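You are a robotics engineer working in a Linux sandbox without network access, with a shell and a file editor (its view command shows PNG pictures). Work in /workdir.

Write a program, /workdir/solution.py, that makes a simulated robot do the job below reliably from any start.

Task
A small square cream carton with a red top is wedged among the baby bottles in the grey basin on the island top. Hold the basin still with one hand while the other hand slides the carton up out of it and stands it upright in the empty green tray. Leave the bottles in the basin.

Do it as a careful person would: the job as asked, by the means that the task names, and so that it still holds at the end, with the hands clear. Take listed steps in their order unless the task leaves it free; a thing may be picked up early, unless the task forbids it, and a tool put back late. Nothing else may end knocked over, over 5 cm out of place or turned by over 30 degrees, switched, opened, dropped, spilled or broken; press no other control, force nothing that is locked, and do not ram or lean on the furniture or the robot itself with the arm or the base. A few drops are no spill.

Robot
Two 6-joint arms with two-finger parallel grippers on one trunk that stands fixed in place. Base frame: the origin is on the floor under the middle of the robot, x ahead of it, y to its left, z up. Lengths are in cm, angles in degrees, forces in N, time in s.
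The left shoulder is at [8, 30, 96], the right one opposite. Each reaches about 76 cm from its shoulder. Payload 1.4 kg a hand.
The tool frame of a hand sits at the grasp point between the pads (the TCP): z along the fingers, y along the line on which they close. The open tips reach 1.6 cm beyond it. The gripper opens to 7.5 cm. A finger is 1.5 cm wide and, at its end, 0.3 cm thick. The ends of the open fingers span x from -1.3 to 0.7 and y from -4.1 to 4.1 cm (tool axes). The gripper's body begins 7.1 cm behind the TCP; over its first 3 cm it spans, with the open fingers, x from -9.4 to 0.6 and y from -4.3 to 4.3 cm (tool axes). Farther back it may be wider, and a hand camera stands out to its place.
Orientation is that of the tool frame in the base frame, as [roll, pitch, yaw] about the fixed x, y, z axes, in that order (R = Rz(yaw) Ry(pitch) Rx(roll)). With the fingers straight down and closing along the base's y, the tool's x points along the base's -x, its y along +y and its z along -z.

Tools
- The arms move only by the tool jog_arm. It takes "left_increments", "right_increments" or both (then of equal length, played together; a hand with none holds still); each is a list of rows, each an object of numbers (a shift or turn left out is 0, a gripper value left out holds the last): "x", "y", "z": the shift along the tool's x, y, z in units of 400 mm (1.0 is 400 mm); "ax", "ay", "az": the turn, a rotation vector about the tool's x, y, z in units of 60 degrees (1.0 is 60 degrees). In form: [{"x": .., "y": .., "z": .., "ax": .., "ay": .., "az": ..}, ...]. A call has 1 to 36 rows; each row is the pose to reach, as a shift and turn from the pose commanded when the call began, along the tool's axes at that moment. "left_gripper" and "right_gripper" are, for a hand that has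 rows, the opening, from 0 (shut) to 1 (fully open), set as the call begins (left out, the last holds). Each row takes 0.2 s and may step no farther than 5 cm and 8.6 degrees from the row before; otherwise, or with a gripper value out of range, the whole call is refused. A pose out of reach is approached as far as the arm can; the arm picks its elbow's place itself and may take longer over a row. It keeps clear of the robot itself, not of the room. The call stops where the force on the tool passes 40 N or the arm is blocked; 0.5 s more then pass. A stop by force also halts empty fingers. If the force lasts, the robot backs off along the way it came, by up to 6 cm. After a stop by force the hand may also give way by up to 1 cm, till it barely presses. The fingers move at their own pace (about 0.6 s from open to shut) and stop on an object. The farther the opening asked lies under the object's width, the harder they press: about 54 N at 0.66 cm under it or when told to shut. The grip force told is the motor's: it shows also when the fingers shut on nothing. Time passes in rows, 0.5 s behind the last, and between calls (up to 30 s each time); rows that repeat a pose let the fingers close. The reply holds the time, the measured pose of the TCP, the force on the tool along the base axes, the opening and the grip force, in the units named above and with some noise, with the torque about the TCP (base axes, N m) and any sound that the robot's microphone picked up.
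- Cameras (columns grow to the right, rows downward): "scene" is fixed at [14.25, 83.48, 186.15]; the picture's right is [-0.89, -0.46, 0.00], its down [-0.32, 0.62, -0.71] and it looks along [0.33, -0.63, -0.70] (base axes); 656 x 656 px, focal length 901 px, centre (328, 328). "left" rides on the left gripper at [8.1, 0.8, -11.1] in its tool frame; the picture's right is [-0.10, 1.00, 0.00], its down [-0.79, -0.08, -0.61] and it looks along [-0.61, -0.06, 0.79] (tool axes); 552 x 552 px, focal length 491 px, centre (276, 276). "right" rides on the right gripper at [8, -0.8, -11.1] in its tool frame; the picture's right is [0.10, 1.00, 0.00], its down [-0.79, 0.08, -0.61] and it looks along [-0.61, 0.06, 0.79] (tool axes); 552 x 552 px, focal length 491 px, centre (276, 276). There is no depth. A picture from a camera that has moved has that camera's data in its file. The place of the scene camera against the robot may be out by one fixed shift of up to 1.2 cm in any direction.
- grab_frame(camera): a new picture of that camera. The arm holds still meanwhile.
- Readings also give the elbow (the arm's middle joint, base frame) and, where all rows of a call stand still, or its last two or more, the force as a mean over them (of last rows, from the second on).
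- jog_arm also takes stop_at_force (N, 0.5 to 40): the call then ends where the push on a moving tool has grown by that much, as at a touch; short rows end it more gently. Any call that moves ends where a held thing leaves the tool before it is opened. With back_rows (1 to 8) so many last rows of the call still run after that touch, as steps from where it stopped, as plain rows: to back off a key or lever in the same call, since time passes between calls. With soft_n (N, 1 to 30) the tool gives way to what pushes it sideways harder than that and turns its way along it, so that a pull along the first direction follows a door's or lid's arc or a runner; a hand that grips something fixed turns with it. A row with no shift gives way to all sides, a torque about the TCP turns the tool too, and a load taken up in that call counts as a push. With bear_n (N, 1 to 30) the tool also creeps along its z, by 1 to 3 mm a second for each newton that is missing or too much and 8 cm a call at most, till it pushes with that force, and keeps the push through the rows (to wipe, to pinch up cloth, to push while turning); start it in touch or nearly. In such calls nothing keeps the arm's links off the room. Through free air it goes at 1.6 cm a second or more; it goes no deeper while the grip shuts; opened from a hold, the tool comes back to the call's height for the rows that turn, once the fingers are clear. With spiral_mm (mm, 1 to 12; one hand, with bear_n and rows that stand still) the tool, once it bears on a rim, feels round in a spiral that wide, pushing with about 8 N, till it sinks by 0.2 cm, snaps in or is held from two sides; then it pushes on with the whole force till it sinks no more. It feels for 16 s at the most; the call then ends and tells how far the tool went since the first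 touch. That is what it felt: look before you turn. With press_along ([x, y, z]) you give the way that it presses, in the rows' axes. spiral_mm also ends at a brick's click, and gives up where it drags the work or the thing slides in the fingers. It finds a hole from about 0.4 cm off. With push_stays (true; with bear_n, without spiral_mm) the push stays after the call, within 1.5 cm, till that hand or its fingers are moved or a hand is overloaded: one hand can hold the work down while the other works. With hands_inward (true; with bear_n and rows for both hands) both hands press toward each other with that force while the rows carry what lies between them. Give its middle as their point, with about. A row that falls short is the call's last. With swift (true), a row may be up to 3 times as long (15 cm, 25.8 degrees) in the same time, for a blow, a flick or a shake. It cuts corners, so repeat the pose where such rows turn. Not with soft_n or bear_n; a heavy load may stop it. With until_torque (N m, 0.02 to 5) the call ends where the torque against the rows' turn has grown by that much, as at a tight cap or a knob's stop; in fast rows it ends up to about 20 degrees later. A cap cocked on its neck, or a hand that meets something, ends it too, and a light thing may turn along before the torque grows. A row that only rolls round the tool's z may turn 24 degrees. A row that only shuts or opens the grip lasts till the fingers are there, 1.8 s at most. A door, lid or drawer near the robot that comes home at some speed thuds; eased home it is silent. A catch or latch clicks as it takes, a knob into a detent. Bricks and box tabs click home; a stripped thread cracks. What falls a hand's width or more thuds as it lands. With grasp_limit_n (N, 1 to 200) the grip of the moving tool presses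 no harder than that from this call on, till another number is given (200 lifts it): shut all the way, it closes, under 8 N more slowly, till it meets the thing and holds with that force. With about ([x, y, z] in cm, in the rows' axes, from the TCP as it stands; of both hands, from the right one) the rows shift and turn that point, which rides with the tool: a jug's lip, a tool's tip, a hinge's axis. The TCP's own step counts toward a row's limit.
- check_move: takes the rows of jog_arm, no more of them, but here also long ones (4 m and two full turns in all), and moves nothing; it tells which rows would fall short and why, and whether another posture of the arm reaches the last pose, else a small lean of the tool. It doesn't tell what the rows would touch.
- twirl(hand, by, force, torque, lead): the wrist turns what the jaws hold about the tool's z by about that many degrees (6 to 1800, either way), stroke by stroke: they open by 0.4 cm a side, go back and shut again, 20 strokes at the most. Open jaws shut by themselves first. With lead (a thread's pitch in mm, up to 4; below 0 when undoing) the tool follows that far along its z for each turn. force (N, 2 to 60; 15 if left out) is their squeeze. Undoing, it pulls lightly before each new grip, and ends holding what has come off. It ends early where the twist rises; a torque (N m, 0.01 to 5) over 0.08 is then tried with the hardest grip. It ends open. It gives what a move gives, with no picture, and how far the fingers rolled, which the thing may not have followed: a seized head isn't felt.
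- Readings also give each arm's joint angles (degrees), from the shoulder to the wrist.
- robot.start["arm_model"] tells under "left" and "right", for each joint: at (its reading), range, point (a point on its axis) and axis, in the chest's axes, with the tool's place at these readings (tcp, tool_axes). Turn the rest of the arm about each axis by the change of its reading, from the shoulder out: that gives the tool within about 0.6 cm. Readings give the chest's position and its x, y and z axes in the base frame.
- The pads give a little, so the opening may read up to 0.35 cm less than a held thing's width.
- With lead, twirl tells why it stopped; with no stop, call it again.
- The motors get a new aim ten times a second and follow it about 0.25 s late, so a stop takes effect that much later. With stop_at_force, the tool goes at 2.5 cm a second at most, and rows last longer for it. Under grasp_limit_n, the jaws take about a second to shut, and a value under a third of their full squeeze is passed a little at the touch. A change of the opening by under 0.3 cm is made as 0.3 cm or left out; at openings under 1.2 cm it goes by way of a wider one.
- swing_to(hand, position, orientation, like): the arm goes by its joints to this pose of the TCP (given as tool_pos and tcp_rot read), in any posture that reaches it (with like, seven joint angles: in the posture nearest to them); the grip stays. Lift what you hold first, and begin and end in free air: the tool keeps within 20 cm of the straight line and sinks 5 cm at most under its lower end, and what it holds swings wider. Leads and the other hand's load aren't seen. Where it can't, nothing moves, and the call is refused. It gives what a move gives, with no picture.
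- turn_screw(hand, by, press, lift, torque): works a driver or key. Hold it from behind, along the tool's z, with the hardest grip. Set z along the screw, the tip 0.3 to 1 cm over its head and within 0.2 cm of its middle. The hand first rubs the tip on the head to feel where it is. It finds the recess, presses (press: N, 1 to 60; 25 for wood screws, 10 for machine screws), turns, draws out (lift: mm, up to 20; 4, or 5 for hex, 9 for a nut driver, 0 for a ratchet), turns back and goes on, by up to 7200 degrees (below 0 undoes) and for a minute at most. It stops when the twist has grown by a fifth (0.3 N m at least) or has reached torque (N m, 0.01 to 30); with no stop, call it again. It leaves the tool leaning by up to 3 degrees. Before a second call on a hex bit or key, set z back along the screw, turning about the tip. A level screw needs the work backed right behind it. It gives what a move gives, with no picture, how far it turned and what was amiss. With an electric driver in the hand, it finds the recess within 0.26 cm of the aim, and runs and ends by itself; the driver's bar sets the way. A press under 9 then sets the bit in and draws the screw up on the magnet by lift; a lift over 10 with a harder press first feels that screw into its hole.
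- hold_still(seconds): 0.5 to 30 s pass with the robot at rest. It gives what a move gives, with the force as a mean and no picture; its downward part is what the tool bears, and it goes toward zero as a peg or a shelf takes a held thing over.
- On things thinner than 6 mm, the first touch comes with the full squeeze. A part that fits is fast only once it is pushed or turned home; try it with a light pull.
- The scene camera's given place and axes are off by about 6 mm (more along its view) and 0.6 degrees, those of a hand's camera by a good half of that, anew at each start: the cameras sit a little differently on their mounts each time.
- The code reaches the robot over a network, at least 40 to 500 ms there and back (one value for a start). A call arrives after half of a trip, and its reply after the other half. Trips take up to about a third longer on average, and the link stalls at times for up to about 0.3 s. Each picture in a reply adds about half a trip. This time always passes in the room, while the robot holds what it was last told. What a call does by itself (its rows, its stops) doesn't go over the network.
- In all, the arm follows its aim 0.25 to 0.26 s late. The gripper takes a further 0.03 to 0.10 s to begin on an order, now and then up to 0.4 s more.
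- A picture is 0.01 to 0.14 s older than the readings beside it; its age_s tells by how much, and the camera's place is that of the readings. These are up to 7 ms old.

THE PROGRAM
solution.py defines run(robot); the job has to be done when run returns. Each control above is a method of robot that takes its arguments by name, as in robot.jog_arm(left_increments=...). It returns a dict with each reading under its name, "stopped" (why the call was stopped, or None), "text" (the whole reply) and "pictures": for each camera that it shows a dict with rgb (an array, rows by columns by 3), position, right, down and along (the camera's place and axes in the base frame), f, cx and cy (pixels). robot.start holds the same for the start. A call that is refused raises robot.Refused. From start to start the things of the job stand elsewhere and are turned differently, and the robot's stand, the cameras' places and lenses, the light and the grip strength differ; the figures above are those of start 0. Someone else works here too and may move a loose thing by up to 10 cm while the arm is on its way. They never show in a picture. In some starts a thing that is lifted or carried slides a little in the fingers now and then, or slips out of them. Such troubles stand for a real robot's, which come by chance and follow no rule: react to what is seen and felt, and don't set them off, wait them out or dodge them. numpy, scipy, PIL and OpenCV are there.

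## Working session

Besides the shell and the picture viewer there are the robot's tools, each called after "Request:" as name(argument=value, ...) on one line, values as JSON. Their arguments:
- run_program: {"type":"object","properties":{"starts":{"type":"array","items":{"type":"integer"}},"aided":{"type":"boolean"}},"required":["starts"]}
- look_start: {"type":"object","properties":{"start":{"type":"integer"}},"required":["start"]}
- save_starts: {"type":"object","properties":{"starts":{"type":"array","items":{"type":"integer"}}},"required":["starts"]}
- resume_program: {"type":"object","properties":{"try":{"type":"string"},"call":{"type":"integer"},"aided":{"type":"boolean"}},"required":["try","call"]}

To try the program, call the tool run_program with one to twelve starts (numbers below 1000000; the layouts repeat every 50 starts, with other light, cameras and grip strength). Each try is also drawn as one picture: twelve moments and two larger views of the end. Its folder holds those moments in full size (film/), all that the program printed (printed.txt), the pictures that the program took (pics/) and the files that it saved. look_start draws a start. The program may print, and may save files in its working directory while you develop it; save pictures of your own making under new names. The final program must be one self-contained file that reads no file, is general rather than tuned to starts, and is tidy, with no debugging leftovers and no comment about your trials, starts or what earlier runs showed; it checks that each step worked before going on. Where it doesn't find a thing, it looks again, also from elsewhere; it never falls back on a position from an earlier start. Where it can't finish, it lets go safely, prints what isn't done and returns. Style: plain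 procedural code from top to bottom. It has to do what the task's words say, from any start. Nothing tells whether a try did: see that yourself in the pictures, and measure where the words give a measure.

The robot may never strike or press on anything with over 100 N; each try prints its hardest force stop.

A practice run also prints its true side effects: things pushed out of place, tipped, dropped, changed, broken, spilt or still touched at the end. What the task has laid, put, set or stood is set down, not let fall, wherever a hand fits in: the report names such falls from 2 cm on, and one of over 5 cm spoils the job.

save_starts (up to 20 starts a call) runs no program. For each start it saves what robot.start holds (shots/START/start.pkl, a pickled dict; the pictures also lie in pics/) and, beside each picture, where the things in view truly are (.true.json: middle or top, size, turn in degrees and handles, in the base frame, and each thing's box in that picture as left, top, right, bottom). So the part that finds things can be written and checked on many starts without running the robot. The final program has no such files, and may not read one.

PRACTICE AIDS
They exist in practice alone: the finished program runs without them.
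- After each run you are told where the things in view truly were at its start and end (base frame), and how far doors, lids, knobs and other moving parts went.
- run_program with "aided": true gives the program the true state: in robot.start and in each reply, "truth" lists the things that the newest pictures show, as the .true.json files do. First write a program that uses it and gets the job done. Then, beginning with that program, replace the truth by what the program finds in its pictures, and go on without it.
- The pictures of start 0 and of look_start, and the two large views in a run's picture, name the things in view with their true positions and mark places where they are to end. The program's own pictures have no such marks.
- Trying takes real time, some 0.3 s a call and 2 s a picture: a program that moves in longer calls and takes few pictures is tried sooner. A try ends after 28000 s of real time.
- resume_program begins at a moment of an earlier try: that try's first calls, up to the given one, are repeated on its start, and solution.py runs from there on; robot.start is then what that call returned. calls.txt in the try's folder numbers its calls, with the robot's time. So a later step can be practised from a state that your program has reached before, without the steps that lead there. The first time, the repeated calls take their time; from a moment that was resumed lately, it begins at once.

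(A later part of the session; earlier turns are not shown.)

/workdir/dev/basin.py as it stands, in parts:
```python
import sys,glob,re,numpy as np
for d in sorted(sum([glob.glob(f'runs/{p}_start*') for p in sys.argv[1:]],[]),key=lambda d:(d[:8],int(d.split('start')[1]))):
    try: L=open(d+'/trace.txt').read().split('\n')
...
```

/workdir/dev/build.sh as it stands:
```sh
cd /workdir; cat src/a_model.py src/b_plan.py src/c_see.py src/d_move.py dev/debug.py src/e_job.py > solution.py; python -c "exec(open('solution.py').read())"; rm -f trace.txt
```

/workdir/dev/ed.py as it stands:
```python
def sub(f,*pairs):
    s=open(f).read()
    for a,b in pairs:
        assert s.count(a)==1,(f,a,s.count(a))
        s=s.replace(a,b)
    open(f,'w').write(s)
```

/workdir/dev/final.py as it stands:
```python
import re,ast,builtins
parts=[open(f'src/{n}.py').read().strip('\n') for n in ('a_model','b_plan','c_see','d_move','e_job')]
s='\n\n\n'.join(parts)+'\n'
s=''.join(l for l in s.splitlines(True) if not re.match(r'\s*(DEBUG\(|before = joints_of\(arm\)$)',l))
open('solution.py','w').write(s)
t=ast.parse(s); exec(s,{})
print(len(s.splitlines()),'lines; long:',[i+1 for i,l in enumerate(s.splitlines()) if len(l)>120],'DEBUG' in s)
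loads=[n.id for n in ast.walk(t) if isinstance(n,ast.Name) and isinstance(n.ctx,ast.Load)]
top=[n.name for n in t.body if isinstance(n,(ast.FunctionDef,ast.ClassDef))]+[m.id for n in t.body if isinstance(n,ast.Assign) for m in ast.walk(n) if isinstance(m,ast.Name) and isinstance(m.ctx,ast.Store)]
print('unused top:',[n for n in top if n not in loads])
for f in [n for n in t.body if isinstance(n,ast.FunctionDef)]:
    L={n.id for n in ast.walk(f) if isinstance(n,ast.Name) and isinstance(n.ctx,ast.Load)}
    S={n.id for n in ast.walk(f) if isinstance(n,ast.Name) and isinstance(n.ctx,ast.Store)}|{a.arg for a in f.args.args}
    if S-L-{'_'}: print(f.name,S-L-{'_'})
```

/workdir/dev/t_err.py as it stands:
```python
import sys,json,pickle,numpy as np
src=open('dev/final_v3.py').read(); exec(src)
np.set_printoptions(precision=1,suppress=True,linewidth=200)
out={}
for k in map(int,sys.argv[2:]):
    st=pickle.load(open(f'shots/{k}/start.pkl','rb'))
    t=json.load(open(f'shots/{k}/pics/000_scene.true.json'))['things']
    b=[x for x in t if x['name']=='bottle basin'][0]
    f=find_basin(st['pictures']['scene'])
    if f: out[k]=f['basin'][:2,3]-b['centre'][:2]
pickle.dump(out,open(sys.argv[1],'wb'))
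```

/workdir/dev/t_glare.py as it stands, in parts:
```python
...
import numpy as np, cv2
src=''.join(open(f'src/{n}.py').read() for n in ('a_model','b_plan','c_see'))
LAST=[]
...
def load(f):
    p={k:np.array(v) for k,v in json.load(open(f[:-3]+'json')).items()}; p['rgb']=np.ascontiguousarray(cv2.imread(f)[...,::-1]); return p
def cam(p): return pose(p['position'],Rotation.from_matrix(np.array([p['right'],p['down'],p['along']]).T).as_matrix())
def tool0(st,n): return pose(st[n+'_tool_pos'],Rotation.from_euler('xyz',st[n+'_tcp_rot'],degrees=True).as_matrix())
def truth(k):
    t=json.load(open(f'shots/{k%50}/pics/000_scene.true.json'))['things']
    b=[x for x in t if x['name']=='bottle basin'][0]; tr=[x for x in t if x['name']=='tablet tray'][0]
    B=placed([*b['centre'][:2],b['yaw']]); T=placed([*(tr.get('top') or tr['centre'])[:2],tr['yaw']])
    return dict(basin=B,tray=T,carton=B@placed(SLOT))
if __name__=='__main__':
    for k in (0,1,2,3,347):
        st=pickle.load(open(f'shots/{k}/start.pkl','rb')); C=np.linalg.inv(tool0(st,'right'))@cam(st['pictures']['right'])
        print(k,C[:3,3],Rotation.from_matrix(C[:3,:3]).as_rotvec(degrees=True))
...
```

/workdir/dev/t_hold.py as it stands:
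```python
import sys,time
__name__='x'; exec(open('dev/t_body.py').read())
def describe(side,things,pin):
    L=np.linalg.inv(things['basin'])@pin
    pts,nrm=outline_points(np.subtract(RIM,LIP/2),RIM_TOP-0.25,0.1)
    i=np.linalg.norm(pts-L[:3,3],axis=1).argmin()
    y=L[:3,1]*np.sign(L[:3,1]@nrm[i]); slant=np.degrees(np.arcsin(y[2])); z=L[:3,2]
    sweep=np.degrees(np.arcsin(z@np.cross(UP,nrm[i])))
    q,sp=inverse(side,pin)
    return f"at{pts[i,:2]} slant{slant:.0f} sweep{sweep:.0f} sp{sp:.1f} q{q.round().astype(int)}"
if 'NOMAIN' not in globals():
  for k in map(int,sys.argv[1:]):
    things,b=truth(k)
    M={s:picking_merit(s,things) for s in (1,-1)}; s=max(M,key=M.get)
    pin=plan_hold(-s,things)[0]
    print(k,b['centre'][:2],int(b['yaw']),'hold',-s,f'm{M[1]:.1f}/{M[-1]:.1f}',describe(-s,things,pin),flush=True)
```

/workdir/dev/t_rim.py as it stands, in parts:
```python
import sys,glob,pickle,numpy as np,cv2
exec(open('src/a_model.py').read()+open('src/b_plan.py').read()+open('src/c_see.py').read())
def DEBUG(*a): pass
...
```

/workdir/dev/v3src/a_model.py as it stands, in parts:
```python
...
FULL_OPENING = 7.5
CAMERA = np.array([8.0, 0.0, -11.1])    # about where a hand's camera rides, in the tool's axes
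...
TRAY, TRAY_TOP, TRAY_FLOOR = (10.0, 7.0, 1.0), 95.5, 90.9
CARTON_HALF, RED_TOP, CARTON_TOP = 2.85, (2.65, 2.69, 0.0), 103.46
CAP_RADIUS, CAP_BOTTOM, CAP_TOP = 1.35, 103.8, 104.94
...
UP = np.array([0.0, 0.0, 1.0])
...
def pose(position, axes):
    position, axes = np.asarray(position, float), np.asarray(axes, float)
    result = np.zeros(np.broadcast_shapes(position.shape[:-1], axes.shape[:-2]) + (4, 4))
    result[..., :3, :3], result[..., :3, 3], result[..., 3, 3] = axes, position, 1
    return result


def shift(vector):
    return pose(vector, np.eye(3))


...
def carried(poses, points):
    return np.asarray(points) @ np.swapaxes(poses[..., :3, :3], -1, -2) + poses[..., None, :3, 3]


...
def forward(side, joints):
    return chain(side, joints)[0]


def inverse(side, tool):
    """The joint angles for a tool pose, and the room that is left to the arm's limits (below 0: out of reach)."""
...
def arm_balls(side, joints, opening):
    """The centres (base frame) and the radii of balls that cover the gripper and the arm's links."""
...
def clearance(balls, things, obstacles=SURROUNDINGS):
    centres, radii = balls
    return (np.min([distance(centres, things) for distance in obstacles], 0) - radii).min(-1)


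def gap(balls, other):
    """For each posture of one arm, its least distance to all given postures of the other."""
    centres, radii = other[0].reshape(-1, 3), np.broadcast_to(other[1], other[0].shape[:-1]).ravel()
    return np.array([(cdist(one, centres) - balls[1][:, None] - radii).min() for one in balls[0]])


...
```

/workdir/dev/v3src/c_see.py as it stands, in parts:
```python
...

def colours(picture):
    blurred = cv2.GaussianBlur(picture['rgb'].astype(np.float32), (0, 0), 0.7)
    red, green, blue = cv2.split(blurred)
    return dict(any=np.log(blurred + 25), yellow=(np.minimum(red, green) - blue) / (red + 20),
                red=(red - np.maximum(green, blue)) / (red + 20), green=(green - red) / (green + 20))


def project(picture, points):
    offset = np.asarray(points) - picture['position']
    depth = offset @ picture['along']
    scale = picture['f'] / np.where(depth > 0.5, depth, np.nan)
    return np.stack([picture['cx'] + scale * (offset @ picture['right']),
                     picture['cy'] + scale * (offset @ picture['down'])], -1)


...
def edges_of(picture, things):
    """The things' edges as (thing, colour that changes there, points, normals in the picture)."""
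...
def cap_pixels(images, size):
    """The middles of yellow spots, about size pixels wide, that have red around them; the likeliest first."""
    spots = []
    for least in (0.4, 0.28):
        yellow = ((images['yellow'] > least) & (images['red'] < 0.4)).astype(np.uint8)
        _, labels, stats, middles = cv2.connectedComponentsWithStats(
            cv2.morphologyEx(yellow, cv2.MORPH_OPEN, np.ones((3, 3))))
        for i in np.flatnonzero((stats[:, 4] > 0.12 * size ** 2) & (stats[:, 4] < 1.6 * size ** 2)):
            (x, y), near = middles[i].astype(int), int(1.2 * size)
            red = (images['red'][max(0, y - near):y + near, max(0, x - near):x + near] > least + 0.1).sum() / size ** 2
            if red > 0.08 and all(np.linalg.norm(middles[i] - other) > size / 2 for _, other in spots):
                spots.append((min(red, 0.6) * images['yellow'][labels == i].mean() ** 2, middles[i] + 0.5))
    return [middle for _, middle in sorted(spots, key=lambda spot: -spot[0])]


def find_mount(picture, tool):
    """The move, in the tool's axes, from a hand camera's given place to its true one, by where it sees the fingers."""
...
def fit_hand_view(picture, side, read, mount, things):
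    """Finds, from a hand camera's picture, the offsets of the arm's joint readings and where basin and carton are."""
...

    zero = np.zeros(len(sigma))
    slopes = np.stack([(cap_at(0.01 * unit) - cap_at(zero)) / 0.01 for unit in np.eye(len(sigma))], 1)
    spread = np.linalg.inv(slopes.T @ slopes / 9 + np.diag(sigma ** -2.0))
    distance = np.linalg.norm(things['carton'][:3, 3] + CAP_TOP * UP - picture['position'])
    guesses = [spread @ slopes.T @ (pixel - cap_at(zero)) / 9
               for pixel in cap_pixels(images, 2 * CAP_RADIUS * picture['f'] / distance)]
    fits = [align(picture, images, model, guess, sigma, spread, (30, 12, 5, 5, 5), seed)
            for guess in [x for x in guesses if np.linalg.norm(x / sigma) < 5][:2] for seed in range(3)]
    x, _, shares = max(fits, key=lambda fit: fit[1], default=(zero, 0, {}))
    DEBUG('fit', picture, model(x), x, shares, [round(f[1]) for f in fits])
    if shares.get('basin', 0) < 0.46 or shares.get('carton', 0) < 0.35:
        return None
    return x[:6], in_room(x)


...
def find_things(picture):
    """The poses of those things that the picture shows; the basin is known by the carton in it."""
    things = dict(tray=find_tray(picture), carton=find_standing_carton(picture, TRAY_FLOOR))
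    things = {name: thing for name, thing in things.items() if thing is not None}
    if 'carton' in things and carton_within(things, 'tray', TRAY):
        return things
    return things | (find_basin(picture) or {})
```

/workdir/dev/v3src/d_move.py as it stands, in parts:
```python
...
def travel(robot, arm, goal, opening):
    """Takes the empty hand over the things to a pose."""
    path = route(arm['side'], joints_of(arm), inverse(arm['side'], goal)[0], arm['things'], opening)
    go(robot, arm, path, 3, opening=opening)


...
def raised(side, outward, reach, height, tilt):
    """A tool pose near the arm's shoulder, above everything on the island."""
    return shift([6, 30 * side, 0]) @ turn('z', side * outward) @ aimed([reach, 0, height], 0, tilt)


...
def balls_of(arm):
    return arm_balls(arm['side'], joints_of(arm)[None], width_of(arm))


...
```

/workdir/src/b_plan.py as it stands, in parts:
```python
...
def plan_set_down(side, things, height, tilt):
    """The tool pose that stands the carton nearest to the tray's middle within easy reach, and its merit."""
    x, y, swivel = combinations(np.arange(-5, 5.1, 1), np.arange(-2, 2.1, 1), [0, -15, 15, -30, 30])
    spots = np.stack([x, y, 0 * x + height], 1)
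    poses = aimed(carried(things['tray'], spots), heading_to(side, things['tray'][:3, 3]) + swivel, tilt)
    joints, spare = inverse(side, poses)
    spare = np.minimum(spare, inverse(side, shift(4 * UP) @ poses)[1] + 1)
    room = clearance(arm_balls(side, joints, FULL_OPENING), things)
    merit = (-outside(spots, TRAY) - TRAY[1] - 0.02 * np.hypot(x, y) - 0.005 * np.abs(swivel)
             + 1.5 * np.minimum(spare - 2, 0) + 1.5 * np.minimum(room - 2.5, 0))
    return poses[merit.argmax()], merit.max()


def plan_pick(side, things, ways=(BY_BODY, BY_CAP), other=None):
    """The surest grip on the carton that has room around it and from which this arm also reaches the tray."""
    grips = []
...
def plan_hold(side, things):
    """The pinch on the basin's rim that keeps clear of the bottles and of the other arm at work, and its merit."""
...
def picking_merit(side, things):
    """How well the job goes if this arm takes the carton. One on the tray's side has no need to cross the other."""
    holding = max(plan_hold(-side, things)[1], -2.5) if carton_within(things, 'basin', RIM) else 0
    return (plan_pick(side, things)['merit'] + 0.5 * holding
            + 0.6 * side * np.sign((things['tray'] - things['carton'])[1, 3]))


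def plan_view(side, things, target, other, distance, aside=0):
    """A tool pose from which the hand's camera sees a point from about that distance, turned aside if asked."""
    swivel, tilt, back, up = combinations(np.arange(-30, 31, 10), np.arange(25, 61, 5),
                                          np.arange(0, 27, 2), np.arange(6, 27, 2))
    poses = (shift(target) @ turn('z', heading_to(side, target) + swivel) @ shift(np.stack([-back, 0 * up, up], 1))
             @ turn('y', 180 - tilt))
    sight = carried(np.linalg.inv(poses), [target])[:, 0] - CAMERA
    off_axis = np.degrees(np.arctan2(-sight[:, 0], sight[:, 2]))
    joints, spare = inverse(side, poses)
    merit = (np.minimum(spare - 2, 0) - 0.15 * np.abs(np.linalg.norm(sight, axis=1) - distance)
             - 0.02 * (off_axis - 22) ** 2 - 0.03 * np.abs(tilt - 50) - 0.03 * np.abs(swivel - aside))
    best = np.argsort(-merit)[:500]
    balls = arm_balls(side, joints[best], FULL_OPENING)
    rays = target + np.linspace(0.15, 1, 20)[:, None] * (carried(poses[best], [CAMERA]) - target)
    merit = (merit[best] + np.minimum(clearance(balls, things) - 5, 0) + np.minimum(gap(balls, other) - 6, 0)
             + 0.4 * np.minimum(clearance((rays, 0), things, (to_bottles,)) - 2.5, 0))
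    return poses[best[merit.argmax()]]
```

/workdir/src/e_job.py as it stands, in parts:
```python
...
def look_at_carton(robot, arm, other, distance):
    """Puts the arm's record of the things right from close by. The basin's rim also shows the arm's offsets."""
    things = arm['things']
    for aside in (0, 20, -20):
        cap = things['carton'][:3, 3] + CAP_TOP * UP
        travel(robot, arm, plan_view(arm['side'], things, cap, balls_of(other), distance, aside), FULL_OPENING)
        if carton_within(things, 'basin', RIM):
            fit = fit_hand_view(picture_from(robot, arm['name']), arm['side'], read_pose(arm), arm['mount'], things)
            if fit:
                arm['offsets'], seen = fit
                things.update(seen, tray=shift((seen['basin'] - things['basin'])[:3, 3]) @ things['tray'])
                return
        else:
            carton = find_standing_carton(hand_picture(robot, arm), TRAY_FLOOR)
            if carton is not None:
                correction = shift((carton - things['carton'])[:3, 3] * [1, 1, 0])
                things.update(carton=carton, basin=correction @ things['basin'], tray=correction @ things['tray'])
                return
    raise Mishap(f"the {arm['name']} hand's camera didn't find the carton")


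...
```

View /tmp/m.png

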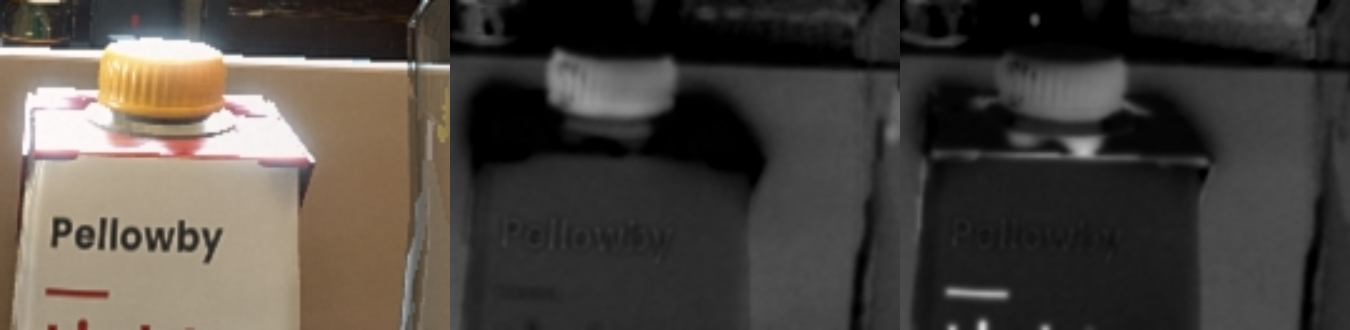

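```bash
cd /workdir && export OMP_NUM_THREADS=1 && cp -r src dev/v4src && python - <<'E'
import sys; sys.path.insert(0,'dev')
from ed import sub
sub('src/c_see.py',
('''def colours(picture):
    blurred = cv2.GaussianBlur(picture['rgb'].astype(np.float32), (0, 0), 0.7)
    red, green, blue = cv2.split(blurred)
    return dict(any=np.log(blurred + 25), yellow=(np.minimum(red, green) - blue) / (red + 20),
                red=(red - np.maximum(green, blue)) / (red + 20), green=(green - red) / (green + 20))
''','''def colours(picture):
    """How much of each colour the pixels have. Glare counts as red, as it whitens the carton's glossy top."""
    blurred = cv2.GaussianBlur(picture['rgb'].astype(np.float32), (0, 0), 0.7)
    red, green, blue = cv2.split(blurred)
    glare = 0.55 * np.clip((blurred.min(2) - 170) / 60, 0, 1)
    return dict(any=np.log(blurred + 25), yellow=(np.minimum(red, green) - blue) / (red + 20),
                red=(red - np.maximum(green, blue)) / (red + 20) + glare, green=(green - red) / (green + 20))
'''),
("np.linalg.norm(x / sigma) < 5][:2]","np.linalg.norm(x / sigma) < 5][:3]"))
sub('src/b_plan.py',
('''def plan_view(side, things, target, other, distance, aside=0):
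    """A tool pose from which the hand's camera sees a point from about that distance, turned aside if asked."""
''','''def plan_view(side, things, target, other, distance, tried):
    """A tool pose from which the hand's camera sees a point from about that distance, away from poses tried."""
'''),
('''    joints, spare = inverse(side, poses)
    merit = (np.minimum(spare - 2, 0) - 0.15 * np.abs(np.linalg.norm(sight, axis=1) - distance)
             - 0.02 * (off_axis - 22) ** 2 - 0.03 * np.abs(tilt - 50) - 0.03 * np.abs(swivel - aside))
    best = np.argsort(-merit)[:500]
    balls = arm_balls(side, joints[best], FULL_OPENING)
    rays = target + np.linspace(0.15, 1, 20)[:, None] * (carried(poses[best], [CAMERA]) - target)
''','''    joints, spare = inverse(side, poses)
    cameras = carried(poses, [CAMERA])
    merit = (np.minimum(spare - 2, 0) - 0.15 * np.abs(np.linalg.norm(sight, axis=1) - distance)
             - 0.02 * (off_axis - 22) ** 2 - 0.03 * np.abs(tilt - 50) - 0.03 * np.abs(swivel))
    for tool in tried:
        merit += 0.3 * np.minimum(np.linalg.norm(cameras - carried(tool, [CAMERA]), axis=(1, 2)) - 8, 0)
    best = np.argsort(-merit)[:900]
    balls = arm_balls(side, joints[best], FULL_OPENING)
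    rays = target + np.linspace(0.15, 1, 20)[:, None] * (cameras[best] - target)
'''))
sub('src/e_job.py',
('''    things = arm['things']
    for aside in (0, 20, -20):
        cap = things['carton'][:3, 3] + CAP_TOP * UP
        travel(robot, arm, plan_view(arm['side'], things, cap, balls_of(other), distance, aside), FULL_OPENING)
''','''    things, views = arm['things'], []
    for _ in range(4):
        cap = things['carton'][:3, 3] + CAP_TOP * UP
        views.append(plan_view(arm['side'], things, cap, balls_of(other), distance, views))
        travel(robot, arm, views[-1], FULL_OPENING)
'''),
('''    things = arm['things']
    for aside in (0, 20, -20):
        expected = things['tray'][:3, 3]
        travel(robot, arm, plan_view(arm['side'], things, expected + TRAY_FLOOR * UP, balls_of(other), 32, aside),
               FULL_OPENING)
''','''    things, views = arm['things'], []
    for _ in range(3):
        expected = things['tray'][:3, 3]
        views.append(plan_view(arm['side'], things, expected + TRAY_FLOOR * UP, balls_of(other), 32, views))
        travel(robot, arm, views[-1], FULL_OPENING)
'''))
E
python dev/t_glare.py | tail -8 | cut -c1-260
cat > dev/t_view.py <<'E'
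NOMAIN=1; exec(open('dev/t_hold.py').read()+"\n"+open('src/d_move.py').read())
for k in map(int,sys.argv[1:]):
    things,b=truth(k); s=max((1,-1),key=lambda s:picking_merit(s,things)); pin=plan_hold(-s,things)[0]
    parked={x:arm_balls(x,inverse(x,raised(x,40,20,114,55))[0][None],7.5) for x in (1,-1)}
    cap=things['carton'][:3,3]+CAP_TOP*UP; o=[k,s]
    for side,other,target,dist in ((s,parked[-s],cap,22),(-s,parked[s],cap,26),(s,arm_balls(-s,inverse(-s,pin)[0][None],1),cap,20),(s,parked[-s],things['tray'][:3,3]+TRAY_FLOOR*UP,32)):
        V=[]
        for i in range(4 if dist<30 else 3): V.append(plan_view(side,things,target,other,dist,V))
        V=np.array(V); q,sp=inverse(side,V); B=arm_balls(side,q,7.5); C=carried(V,[CAMERA])[:,0]-target
        sight=carried(np.linalg.inv(V),[target])[:,0]-CAMERA; off=np.degrees(np.arctan2(-sight[:,0],sight[:,2]))
        o.append(f"| el{np.degrees(np.arcsin(C[:,2]/np.linalg.norm(C,axis=1))).round().astype(int)} mv{np.linalg.norm(C-C[0],axis=1)[1:].round().astype(int)} off{off.min():.0f}-{off.max():.0f} c{clearance(B,things).min():.1f} g{gap(B,other).min():.0f} sp{sp.min():.1f}")
    print(*o,flush=True)
E
python dev/t_view.py 47 12 31 1 5 35 0 14 44 6 10 29 17
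```

```text
016_right.png expected 269 114 size 48 caps [array([270.46,  81.63]), array([393.82, 400.36]), array([468.01, 230.24]), array([383.47, 253.04]), array([458.61, 193.82]), array([547.56, 328.65])]
   True [array([ 0.1 ,  0.41,  0.42, -2.86,  1.56,  1.62,  0.05, -0.17, -0.08,  0.08,  0.21, -0.43]), {np.str_('carton'): np.float64(0.8586956521739131), np.str_('basin'): np.float64(0.7380952380952381)}, [89, 89, 88, 27, 26, 29]]
018_right.png expected 267 112 size 48 caps [array([263.5 ,  80.59]), array([389.35, 395.26]), array([469.99, 231.87]), array([462.55, 188.69]), array([384.13, 255.73]), array([548.17, 331.38])]
   True [array([ 0.13, -0.01, -0.13, -1.69,  1.03,  1.68,  1.01,  0.11, -0.08,  0.07, -0.27,  0.6 ]), {np.str_('carton'): np.float64(0.8804347826086957), np.str_('basin'): np.float64(0.75)}, [95, 95, 95]]
020_right.png expected 268 116 size 48 caps [array([268.18,  85.28]), array([270.81, 415.57]), array([393.32, 400.61]), array([459.43, 229.63]), array([389.85, 258.6 ])]
   True [array([ 0.19,  0.5 ,  0.58, -3.18,  2.01,  1.78,  0.39, -0.23, -0.15, -0.11,  0.21, -0.58]), {np.str_('carton'): np.float64(0.8695652173913043), np.str_('basin'): np.float64(0.8473282442748091)}, [92, 91, 92]]
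035_right.png expected 291 127 size 48 caps [array([293.17,  94.53]), array([390.94, 408.29]), array([465.09, 233.83]), array([387.34, 270.99])]
   True [array([ 0.2 ,  0.47,  0.55, -3.13,  1.95,  1.74,  0.42, -0.25, -0.12, -0.09,  0.19, -0.75]), {np.str_('carton'): np.float64(0.8695652173913043), np.str_('basin'): np.float64(0.7285714285714285)}, [94, 94, 94, 32, 31, 31]]
47 1 | el[11 16 10 10] mv[ 9 10 10] off19-24 c5.8 g35 sp2.1 | el[19 10 18 24] mv[15 13 10] off16-22 c4.2 g37 sp1.8 | el[10 17  8 12] mv[12  8  7] off18-23 c5.9 g6 sp0.1 | el[22 22 22] mv[10 10] off23-23 c5.4 g43 sp7.1
12 1 | el[10 10 10 13] mv[9 9 9] off20-22 c6.0 g34 sp2.0 | el[19 10 18 19] mv[14 13 13] off20-22 c4.1 g40 sp2.3 | el[10 13  8 21] mv[ 9  8 20] off19-22 c6.1 g6 sp1.9 | el[22 22 22] mv[10 10] off23-23 c5.6 g43 sp8.6
31 1 | el[11 16 10 10] mv[ 9 10 10] off19-24 c6.1 g29 sp2.0 | el[23 21 23 10] mv[ 8  9 15] off17-22 c5.1 g40 sp2.6 | el[10 13 19 10] mv[ 9 16  5] off20-22 c6.1 g6 sp2.7 | el[22 22 22] mv[10 10] off23-23 c5.3 g43 sp5.6
1 1 | el[15 15 15 18] mv[8 8 8] off20-22 c5.5 g31 sp2.2 | el[26 23 26 17] mv[ 8  9 15] off19-24 c5.0 g34 sp2.6 | el[16 15 17 23] mv[ 7 13 17] off19-23 c6.0 g6 sp2.2 | el[22 22 14] mv[10  7] off21-23 c5.3 g43 sp6.6
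5 1 | el[14 20 22  8] mv[8 8 8] off15-22 c5.4 g36 sp1.9 | el[26 17 23 23] mv[7 9 8] off17-23 c5.1 g37 sp2.0 | el[16 13 20 18] mv[ 7 11  9] off17-22 c4.6 g7 sp1.4 | el[22 14 16] mv[7 8] off21-24 c5.6 g46 sp2.4
35 1 | el[14 11 17 17] mv[8 8 8] off19-23 c6.0 g40 sp2.1 | el[17 19 12 12] mv[14 16 16] off18-23 c4.4 g32 sp2.3 | el[12 10 17  7] mv[10 16 17] off18-23 c6.1 g6 sp1.8 | el[22 39 22] mv[ 9 10] off21-23 c5.5 g44 sp4.2
0 1 | el[18 21 15 11] mv[8 8 9] off19-24 c5.6 g43 sp2.3 | el[ 8 15  7  7] mv[8 7 7] off20-23 c7.2 g28 sp2.0 | el[21 19  9 20] mv[9 7 8] off19-21 c5.8 g6 sp3.2 | el[22 22 22] mv[10 10] off23-23 c5.6 g29 sp6.8
14 1 | el[18 21 14 11] mv[8 8 9] off19-24 c5.0 g42 sp2.4 | el[10 13 13 16] mv[ 9  9 12] off20-24 c7.1 g31 sp2.1 | el[17 19 19 22] mv[9 9 8] off21-23 c5.2 g6 sp2.4 | el[22 20 14] mv[10  7] off20-23 c5.4 g27 sp3.5
44 -1 | el[18 18 18 17] mv[8 8 8] off22-23 c6.0 g29 sp3.9 | el[13 30 13 18] mv[ 8  9 10] off20-22 c5.1 g37 sp4.2 | el[20 20 20 18] mv[7 7 8] off20-22 c6.0 g13 sp2.7 | el[22 39 22] mv[ 9 10] off21-23 c5.6 g36 sp6.8
6 -1 | el[11 17 11 10] mv[7 8 9] off19-23 c5.0 g31 sp1.8 | el[26 19 15  9] mv[ 9  8 10] off19-21 c5.1 g40 sp1.8 | el[11 17 11 13] mv[7 8 5] off19-23 c6.1 g6 sp1.8 | el[22 22 22] mv[10 10] off23-23 c5.3 g44 sp4.6
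10 -1 | el[18 18 17 17] mv[8 8 8] off22-23 c5.0 g26 sp7.5 | el[26 35 11 15] mv[10  9  8] off19-24 c4.6 g28 sp2.7 | el[18 20 17 17] mv[7 8 8] off20-23 c5.0 g8 sp6.4 | el[22 39 22] mv[ 9 10] off21-23 c6.6 g43 sp4.0
29 -1 | el[15 14 18 17] mv[ 8  8 10] off20-23 c5.4 g28 sp2.7 | el[26 19 15  9] mv[ 9  8 10] off19-21 c5.1 g37 sp6.1 | el[15 14 18 17] mv[ 8  8 10] off20-23 c5.4 g9 sp2.7 | el[22 39 22] mv[ 9 10] off21-23 c5.5 g43 sp5.0
17 -1 | el[18 21 18 11] mv[8 8 9] off19-24 c5.8 g36 sp7.5 | el[18 28 26 30] mv[15 27  8] off19-22 c4.6 g27 sp2.6 | el[18 20 21 11] mv[7 8 9] off19-24 c5.8 g7 sp6.7 | el[22 39 22] mv[ 9 10] off21-23 c5.4 g43 sp6.8
```

```bash
cd /workdir && export OMP_NUM_THREADS=1 && cat > dev/t_reg.py <<'E'
import sys
which=sys.argv[1]
code=open('dev/t_glare.py').read().split("if __name__")[0].replace("f'src/{n}.py'",f"f'{which}/{{n}}.py'")
exec(code)
Cs={}
for n in ('left','right'):
    L=[]
    for k in range(20):
        st=pickle.load(open(f'shots/{k}/start.pkl','rb')); L.append(np.linalg.inv(tool0(st,n))@cam(st['pictures'][n]))
    L=np.array(L); Cs[n]=pose(L[:,:3,3].mean(0),Rotation.from_matrix(L[:,:3,:3]).mean().as_matrix())
out={}
for d in sorted(sum([glob.glob(f'runs/{p}_start*') for p in sys.argv[3:]],[])):
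    k=int(d.split('start')[1]); th=truth(k); rnd=np.random.default_rng(k)
    for n,side in (('left',1),('right',-1)):
        p0=load(f'{d}/pics/000_{n}.png'); M=find_mount(p0,cam(p0)@np.linalg.inv(Cs[n]))
        for f in sorted(glob.glob(f'{d}/pics/*_{n}.png'))[1:5]:
            p=load(f); cap=th['carton'][:3,3]+CAP_TOP*UP; u,v=project(p,[cap])[0]; e=shift([*rnd.normal(size=2)*1.2,0])
            if not(np.linalg.norm(cap-p['position'])<31 and abs(u-276)<90 and 50<v<230): continue
            read=cam(p)@np.linalg.inv(Cs[n]); r=fit_hand_view(p,side,read,M,{a:e@b for a,b in th.items()})
            rel=None if r is None else np.linalg.inv(forward(side,inverse(side,read)[0]+r[0]))@r[1]['carton']@shift(CARTON_TOP*UP)
            out[f]=('hand',rel,dict(LAST[3]),LAST[4])
    S=sorted(glob.glob(f'{d}/pics/*_scene.png'))
    for f in (S[1],S[-1]):
        t=find_things(load(f)); out[f]=('scene',t,dict(LAST[3]))
pickle.dump(out,open(sys.argv[2],'wb')); print(which,len(out))
E
(timeout 560 python dev/t_reg.py dev/v4src /tmp/r_old.pkl 019 020 024 025 018 &) ; timeout 560 python dev/t_reg.py src /tmp/r_new.pkl 019 020 024 025 018; sleep 3; ls -la /tmp/r_*.pkl
```

```text
dev/v4src 284
src 284
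-rw-r--r-- 1 agent agent 131157 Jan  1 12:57 /tmp/r_new.pkl
-rw-r--r-- 1 agent agent 129315 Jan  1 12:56 /tmp/r_old.pkl
```

```bash
cd /workdir && cat > dev/t_cmp.py <<'E'
import pickle,numpy as np,sys
np.set_printoptions(precision=2,suppress=True,linewidth=170)
A,B=(pickle.load(open(f,'rb')) for f in sys.argv[1:3])
D=[];Y=[];SA=[];SB=[];DS=[]
def sh(x): return {str(k):round(float(v),2) for k,v in x.items()}
for f in A:
    a,b=A[f],B[f]
    if a[0]=='hand':
        if a[1] is None or b[1] is None: print(f[5:],'old',a[1] is not None,sh(a[2]),'new',b[1] is not None,sh(b[2])); continue
        d=np.linalg.norm((a[1]-b[1])[:3,3]); y=np.degrees(np.arccos(np.clip((np.trace(a[1][:3,:3].T@b[1][:3,:3])-1)/2,-1,1)))
        D.append(d);Y.append(y); SA.append([a[2]['basin'],a[2]['carton']]); SB.append([b[2]['basin'],b[2]['carton']])
        if d>0.15 or y>1.5: print('  diff',f[5:],round(d,2),round(y,1),sh(a[2]),sh(b[2]))
    else:
        if set(a[1])!=set(b[1]): print(f[5:],set(a[1]),set(b[1]),sh(a[2]),sh(b[2])); continue
        for k in a[1]:
            d=np.linalg.norm((a[1][k]-b[1][k])[:3,3]); DS.append(d)
            if d>0.4: print('  scene diff',f[5:],k,round(d,2),sh(a[2]),sh(b[2]))
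print(len(D),'pos',np.percentile(D,[50,90,100]),'rot',np.percentile(Y,[50,90,100]),'scene',np.percentile(DS,[50,90,100]))
print('shares old',np.percentile(SA,[0,5,50],axis=0).T.ravel(),'new',np.percentile(SB,[0,5,50],axis=0).T.ravel())
E
python dev/t_cmp.py /tmp/r_old.pkl /tmp/r_new.pkl
```

```text
  diff 018_start105/pics/007_left.png 0.7 0.7 {'carton': 0.55, 'basin': 0.63} {'carton': 0.7, 'basin': 0.54}
  diff 018_start105/pics/026_left.png 1.24 1.0 {'carton': 0.46, 'basin': 0.7} {'carton': 0.62, 'basin': 0.54}
  diff 018_start105/pics/014_right.png 0.27 0.3 {'carton': 0.62, 'basin': 0.92} {'carton': 0.65, 'basin': 0.9}
  diff 018_start112/pics/007_left.png 0.16 0.3 {'carton': 0.67, 'basin': 0.62} {'carton': 0.67, 'basin': 0.59}
  diff 018_start112/pics/026_left.png 0.63 0.4 {'carton': 0.66, 'basin': 0.82} {'carton': 0.65, 'basin': 0.83}
  diff 018_start135/pics/007_left.png 0.56 1.2 {'carton': 0.7, 'basin': 0.75} {'carton': 0.74, 'basin': 0.73}
  diff 018_start135/pics/025_left.png 0.27 0.6 {'carton': 0.74, 'basin': 0.82} {'carton': 0.73, 'basin': 0.82}
  diff 018_start138/pics/026_left.png 0.27 0.8 {'carton': 0.76, 'basin': 0.76} {'carton': 0.77, 'basin': 0.8}
  diff 018_start138/pics/045_left.png 0.16 0.5 {'carton': 0.78, 'basin': 0.71} {'carton': 0.78, 'basin': 0.73}
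  diff 018_start138/pics/015_right.png 0.16 0.1 {'carton': 0.66, 'basin': 0.88} {'carton': 0.66, 'basin': 0.87}
  diff 018_start52/pics/025_left.png 0.02 1.7 {'carton': 0.74, 'basin': 0.92} {'carton': 0.65, 'basin': 0.92}
  diff 019_start128/pics/007_left.png 0.12 2.6 {'carton': 0.77, 'basin': 0.78} {'carton': 0.72, 'basin': 0.8}
  diff 019_start128/pics/026_left.png 0.16 1.8 {'carton': 0.73, 'basin': 0.78} {'carton': 0.76, 'basin': 0.81}
  diff 019_start128/pics/015_right.png 0.47 0.9 {'carton': 0.67, 'basin': 0.73} {'carton': 0.79, 'basin': 0.72}
  diff 019_start137/pics/015_left.png 0.22 0.9 {'carton': 0.83, 'basin': 0.87} {'carton': 0.76, 'basin': 0.87}
  diff 019_start152/pics/015_left.png 0.1 1.5 {'carton': 0.67, 'basin': 0.82} {'carton': 0.63, 'basin': 0.82}
  diff 020_start40/pics/015_left.png 0.4 0.7 {'carton': 0.65, 'basin': 0.83} {'carton': 0.63, 'basin': 0.88}
  diff 020_start40/pics/007_right.png 0.05 1.7 {'carton': 0.79, 'basin': 0.77} {'carton': 0.77, 'basin': 0.78}
  diff 020_start42/pics/015_right.png 0.2 0.1 {'carton': 0.8, 'basin': 0.9} {'carton': 0.79, 'basin': 0.9}
  diff 020_start46/pics/025_right.png 0.32 0.3 {'carton': 0.85, 'basin': 0.74} {'carton': 0.85, 'basin': 0.81}
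  diff 020_start47/pics/007_left.png 0.16 1.2 {'carton': 0.63, 'basin': 0.64} {'carton': 0.67, 'basin': 0.63}
  diff 020_start47/pics/027_left.png 0.34 0.7 {'carton': 0.62, 'basin': 0.74} {'carton': 0.62, 'basin': 0.74}
  scene diff 024_start207/pics/004_scene.png basin 1.03 {'carton': 0.7, 'basin': 0.68} {'carton': 0.68, 'basin': 0.7}
  diff 024_start221/pics/023_right.png 0.17 0.3 {'carton': 0.84, 'basin': 0.7} {'carton': 0.8, 'basin': 0.71}
  diff 024_start234/pics/014_left.png 0.2 0.4 {'carton': 0.73, 'basin': 0.93} {'carton': 0.73, 'basin': 0.94}
  diff 025_start305/pics/007_left.png 0.62 3.3 {'carton': 0.52, 'basin': 0.71} {'carton': 0.65, 'basin': 0.64}
025_start305/pics/026_left.png old False {'carton': 0.34, 'basin': 0.77} new True {'carton': 0.67, 'basin': 0.79}
  diff 025_start306/pics/023_right.png 0.55 0.8 {'carton': 0.82, 'basin': 0.84} {'carton': 0.77, 'basin': 0.83}
  scene diff 025_start310/pics/004_scene.png basin 0.75 {'carton': 0.97, 'basin': 0.56} {'carton': 0.99, 'basin': 0.5}
  diff 025_start317/pics/015_left.png 0.15 0.3 {'carton': 0.87, 'basin': 0.89} {'carton': 0.86, 'basin': 0.88}
  diff 025_start320/pics/025_right.png 0.31 1.6 {'carton': 0.82, 'basin': 0.74} {'carton': 0.75, 'basin': 0.76}
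  diff 025_start347/pics/007_left.png 0.3 0.7 {'carton': 0.71, 'basin': 0.78} {'carton': 0.73, 'basin': 0.78}
  diff 025_start347/pics/026_left.png 0.22 0.7 {'carton': 0.74, 'basin': 0.79} {'carton': 0.7, 'basin': 0.79}
025_start347/pics/016_right.png old False {} new True {'carton': 0.86, 'basin': 0.75}
025_start347/pics/018_right.png old False {} new True {'carton': 0.88, 'basin': 0.75}
025_start347/pics/020_right.png old False {} new True {'carton': 0.87, 'basin': 0.85}
025_start347/pics/035_right.png old False {'carton': 0.34, 'basin': 0.39} new True {'carton': 0.87, 'basin': 0.73}
167 pos [0.04 0.21 1.24] rot [0.09 0.8  3.27] scene [0.   0.03 1.03]
shares old [0.59 0.64 0.82 0.41 0.63 0.8 ] new [0.54 0.64 0.82 0.4  0.65 0.8 ]
```

```bash
cd /workdir && export OMP_NUM_THREADS=1 && cat > dev/t_ov2.py <<'E'
import sys
rows=[]
for which in sys.argv[1].split(','):
    G={'__name__':'x'}
    exec(open('dev/t_glare.py').read().split("if __name__")[0].replace("f'src/{n}.py'",f"f'{which}/{{n}}.py'"),G); globals().update({k:v for k,v in G.items() if not k.startswith('__')})
    ims=[]
    for a in sys.argv[2:]:
        run,k,name=a.split('/'); k=int(k); d=f'runs/{run}_start{k}'; n=name.split('_')[1]; side=1 if n=='left' else -1
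        st=pickle.load(open('shots/0/start.pkl','rb')); C=np.linalg.inv(tool0(st,n))@cam(st['pictures'][n])
        p0=load(f'{d}/pics/000_{n}.png'); M=find_mount(p0,cam(p0)@np.linalg.inv(C)); p=load(f'{d}/pics/{name}.png'); th=truth(k)
        r=fit_hand_view(p,side,cam(p)@np.linalg.inv(C),M,th); _,things,x,shares,scores=LAST
        rel=None if r is None else (np.linalg.inv(forward(side,inverse(side,cam(p)@np.linalg.inv(C))[0]+r[0]))@r[1]['carton']@shift(CARTON_TOP*UP))[:3,3]
        print(which,a,x.round(1),{str(k):round(float(v),2) for k,v in shares.items()},scores,rel)
        S=2; im=cv2.resize(p['rgb'],None,fx=S,fy=S,interpolation=cv2.INTER_CUBIC)
        for nm,_,P,_ in edges_of(p,things):
            for u,v in project(p,carried(things[nm],P))*S:
                if np.isfinite(u) and abs(u)<4000 and abs(v)<4000: cv2.circle(im,(int(u),int(v)),2,(0,255,0),-1)
        ims.append(im[0:400,180:900][::-1,::-1,::-1])
    rows.append(np.vstack(ims))
cv2.imwrite('/tmp/m.png',np.hstack(rows))
E
python dev/t_ov2.py dev/v4src,src 018/105/026_left 025/305/007_left 025/306/023_right
```

```text
dev/v4src 018/105/026_left [ 0.2 -0.   0.2  3.5  2.7 -5.8 -1.8  0.2  0.2  0.1 -0.   0.6] {'basin': 0.68, 'carton': 0.46} [51, 51, 51] [ 1.84 -0.53  9.81]
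dev/v4src 025/305/007_left [ 0.3  0.1  0.4  2.8  3.2 -5.9 -1.5  0.3  0.5 -0.1  0.  -3.2] {'basin': 0.72, 'carton': 0.53} [65, 65, 65] [-0.67 -0.35 11.04]
dev/v4src 025/306/023_right [-0.2  0.5  1.1  2.3  1.3 -3.   1.7 -0.6 -0.3  0.1  0.2  0.1] {'basin': 0.84, 'carton': 0.82} [138, 138, 138, 34, 31, 33] [-0.13  0.65 12.82]
src 018/105/026_left [ 0.2 -0.2  0.2  3.   2.4 -6.2  0.2  0.5 -0.  -0.6 -0.4 -0.1] {'basin': 0.55, 'carton': 0.62} [65, 65, 65] [ 1.45 -0.6  10.97]
src 025/305/007_left [ 0.3  0.2  0.6  2.4  3.  -6.  -1.1  0.4  0.4 -0.3 -0.  -3.7] {'basin': 0.71, 'carton': 0.7} [78, 75, 78] [-0.69 -0.36 11.08]
src 025/306/023_right [-0.2  0.5  1.1  2.3  1.3 -3.   1.7 -0.6 -0.3  0.1  0.2  0.2] {'basin': 0.84, 'carton': 0.82} [138, 138, 138, 33, 34, 34, 42, 42, 42] [-0.13  0.65 12.82]
```

View /tmp/m.png

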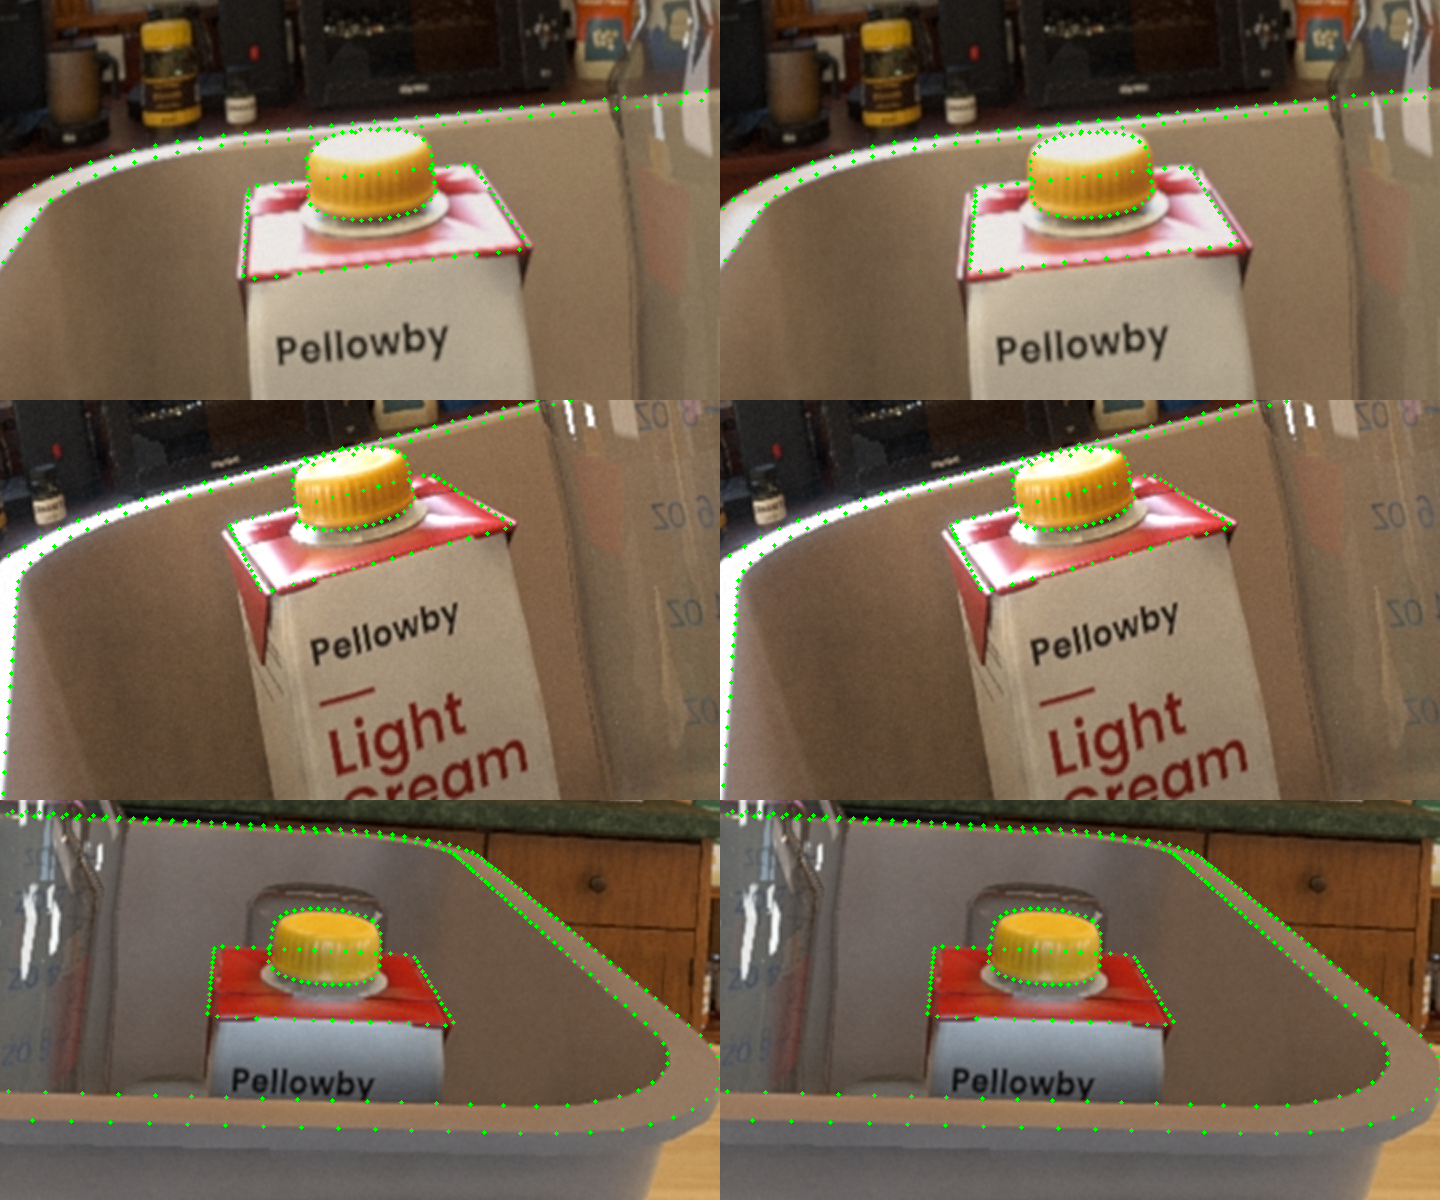

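```bash
cd /workdir && export OMP_NUM_THREADS=1 && python - <<'E'
import sys; sys.path.insert(0,'dev')
from ed import sub
sub('src/c_see.py',
('''    """How much of each colour the pixels have. Glare counts as red, as it whitens the carton's glossy top."""
''','''    """How much of each colour the pixels have. Glare counts as a little red, as it whitens the carton's top."""
'''),
('''    glare = 0.55 * np.clip((blurred.min(2) - 170) / 60, 0, 1)
    return dict(any=np.log(blurred + 25), yellow=(np.minimum(red, green) - blue) / (red + 20),
                red=(red - np.maximum(green, blue)) / (red + 20) + glare, green=(green - red) / (green + 20))
''','''    glare = np.clip((blurred.min(2) - 160) / 80, 0, 1)
    return dict(any=np.log(blurred + 25), yellow=(np.minimum(red, green) - blue) / (red + 20), glare=glare,
                red=(red - np.maximum(green, blue)) / (red + 20) + 0.25 * glare, green=(green - red) / (green + 20))
'''),
('''that have red around them; the likeliest first."""''','''that have red or glare around them; likeliest first."""'''),
('''        for i in np.flatnonzero((stats[:, 4] > 0.12''','''        top = (images['red'] > least + 0.1) | (images['glare'] > 0.6)
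        for i in np.flatnonzero((stats[:, 4] > 0.12'''),
('''            red = (images['red'][max(0, y - near):y + near, max(0, x - near):x + near] > least + 0.1).sum() / size ** 2
''','''            red = top[max(0, y - near):y + near, max(0, x - near):x + near].sum() / size ** 2
'''))
E
rm -rf /tmp/alt; cp -r src /tmp/alt; sed -i 's/ + 0.25 \* glare/ + 0.0 * glare/' /tmp/alt/c_see.py
(timeout 570 python dev/t_reg.py /tmp/alt /tmp/r_alt.pkl 019 020 024 025 018 &) ; timeout 570 python dev/t_reg.py src /tmp/r_new.pkl 019 020 024 025 018; sleep 6; echo NEW; python dev/t_cmp.py /tmp/r_old.pkl /tmp/r_new.pkl | sed "s/'carton'/c/g;s/'basin'/b/g"; echo ALT; python dev/t_cmp.py /tmp/r_old.pkl /tmp/r_alt.pkl | sed "s/'carton'/c/g;s/'basin'/b/g"
```

```text
src 284
/tmp/alt 284
NEW
  diff 018_start105/pics/014_right.png 0.2 0.2 {c: 0.62, b: 0.92} {c: 0.63, b: 0.9}
  diff 018_start112/pics/026_left.png 0.31 0.5 {c: 0.66, b: 0.82} {c: 0.65, b: 0.82}
  diff 019_start128/pics/007_left.png 0.11 2.3 {c: 0.77, b: 0.78} {c: 0.72, b: 0.79}
  diff 019_start128/pics/015_right.png 0.09 1.8 {c: 0.67, b: 0.73} {c: 0.68, b: 0.74}
  diff 020_start40/pics/026_right.png 0.12 3.1 {c: 0.77, b: 0.78} {c: 0.74, b: 0.82}
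  diff 020_start46/pics/025_right.png 0.19 0.1 {c: 0.85, b: 0.74} {c: 0.79, b: 0.78}
  diff 020_start47/pics/007_left.png 0.2 0.8 {c: 0.63, b: 0.64} {c: 0.6, b: 0.65}
  diff 020_start47/pics/027_left.png 0.16 0.2 {c: 0.62, b: 0.74} {c: 0.61, b: 0.74}
  diff 025_start305/pics/007_left.png 0.39 2.3 {c: 0.52, b: 0.71} {c: 0.66, b: 0.74}
025_start305/pics/026_left.png old False {c: 0.34, b: 0.77} new True {c: 0.48, b: 0.79}
  scene diff 025_start310/pics/004_scene.png basin 0.77 {c: 0.97, b: 0.56} {c: 0.97, b: 0.47}
  diff 025_start347/pics/007_left.png 0.21 2.0 {c: 0.71, b: 0.78} {c: 0.7, b: 0.78}
025_start347/pics/016_right.png old False {} new True {c: 0.83, b: 0.75}
025_start347/pics/018_right.png old False {} new True {c: 0.82, b: 0.75}
025_start347/pics/020_right.png old False {} new True {c: 0.82, b: 0.78}
025_start347/pics/035_right.png old False {c: 0.34, b: 0.39} new True {c: 0.83, b: 0.73}
167 pos [0.02 0.1  0.39] rot [0.06 0.39 3.07] scene [0.   0.02 0.77]
shares old [0.59 0.64 0.82 0.41 0.63 0.8 ] new [0.59 0.64 0.82 0.4  0.64 0.8 ]
ALT
025_start305/pics/026_left.png old False {c: 0.34, b: 0.77} new False {b: 0.77, c: 0.34}
025_start347/pics/016_right.png old False {} new True {b: 0.76, c: 0.49}
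025_start347/pics/018_right.png old False {} new True {b: 0.78, c: 0.57}
025_start347/pics/020_right.png old False {} new True {b: 0.75, c: 0.53}
025_start347/pics/035_right.png old False {c: 0.34, b: 0.39} new True {b: 0.73, c: 0.53}
167 pos [0. 0. 0.] rot [0.   0.   0.02] scene [0. 0. 0.]
shares old [0.59 0.64 0.82 0.41 0.63 0.8 ] new [0.59 0.64 0.82 0.41 0.63 0.8 ]
```

```bash
cd /workdir && export OMP_NUM_THREADS=1 && sed -i "s/shares.get('basin', 0) < 0.46/shares.get('basin', 0) < 0.5/" src/c_see.py && python dev/final.py && cp solution.py dev/final_v5.py && sed -i "s#dev/final_v3.py#dev/final_v5.py#" dev/t_err.py && (python dev/t_err.py /tmp/e3.pkl $(seq 0 44) &) ; python dev/t_err.py /tmp/e4.pkl $(seq 45 89); sleep 10; python - <<'E'
import pickle,numpy as np
L=lambda *f:{k:v for x in f for k,v in pickle.load(open(f'/tmp/e{x}.pkl','rb')).items()}
a,b=L(1,2),L(3,4); print(len(a),len(b),'max change',round(max(np.linalg.norm(a[k]-b[k]) for k in b),2))
E
```

```text
1056 lines; long: [] False
unused top: ['run']
to_island {'things'}
90 90 max change 0.86
```

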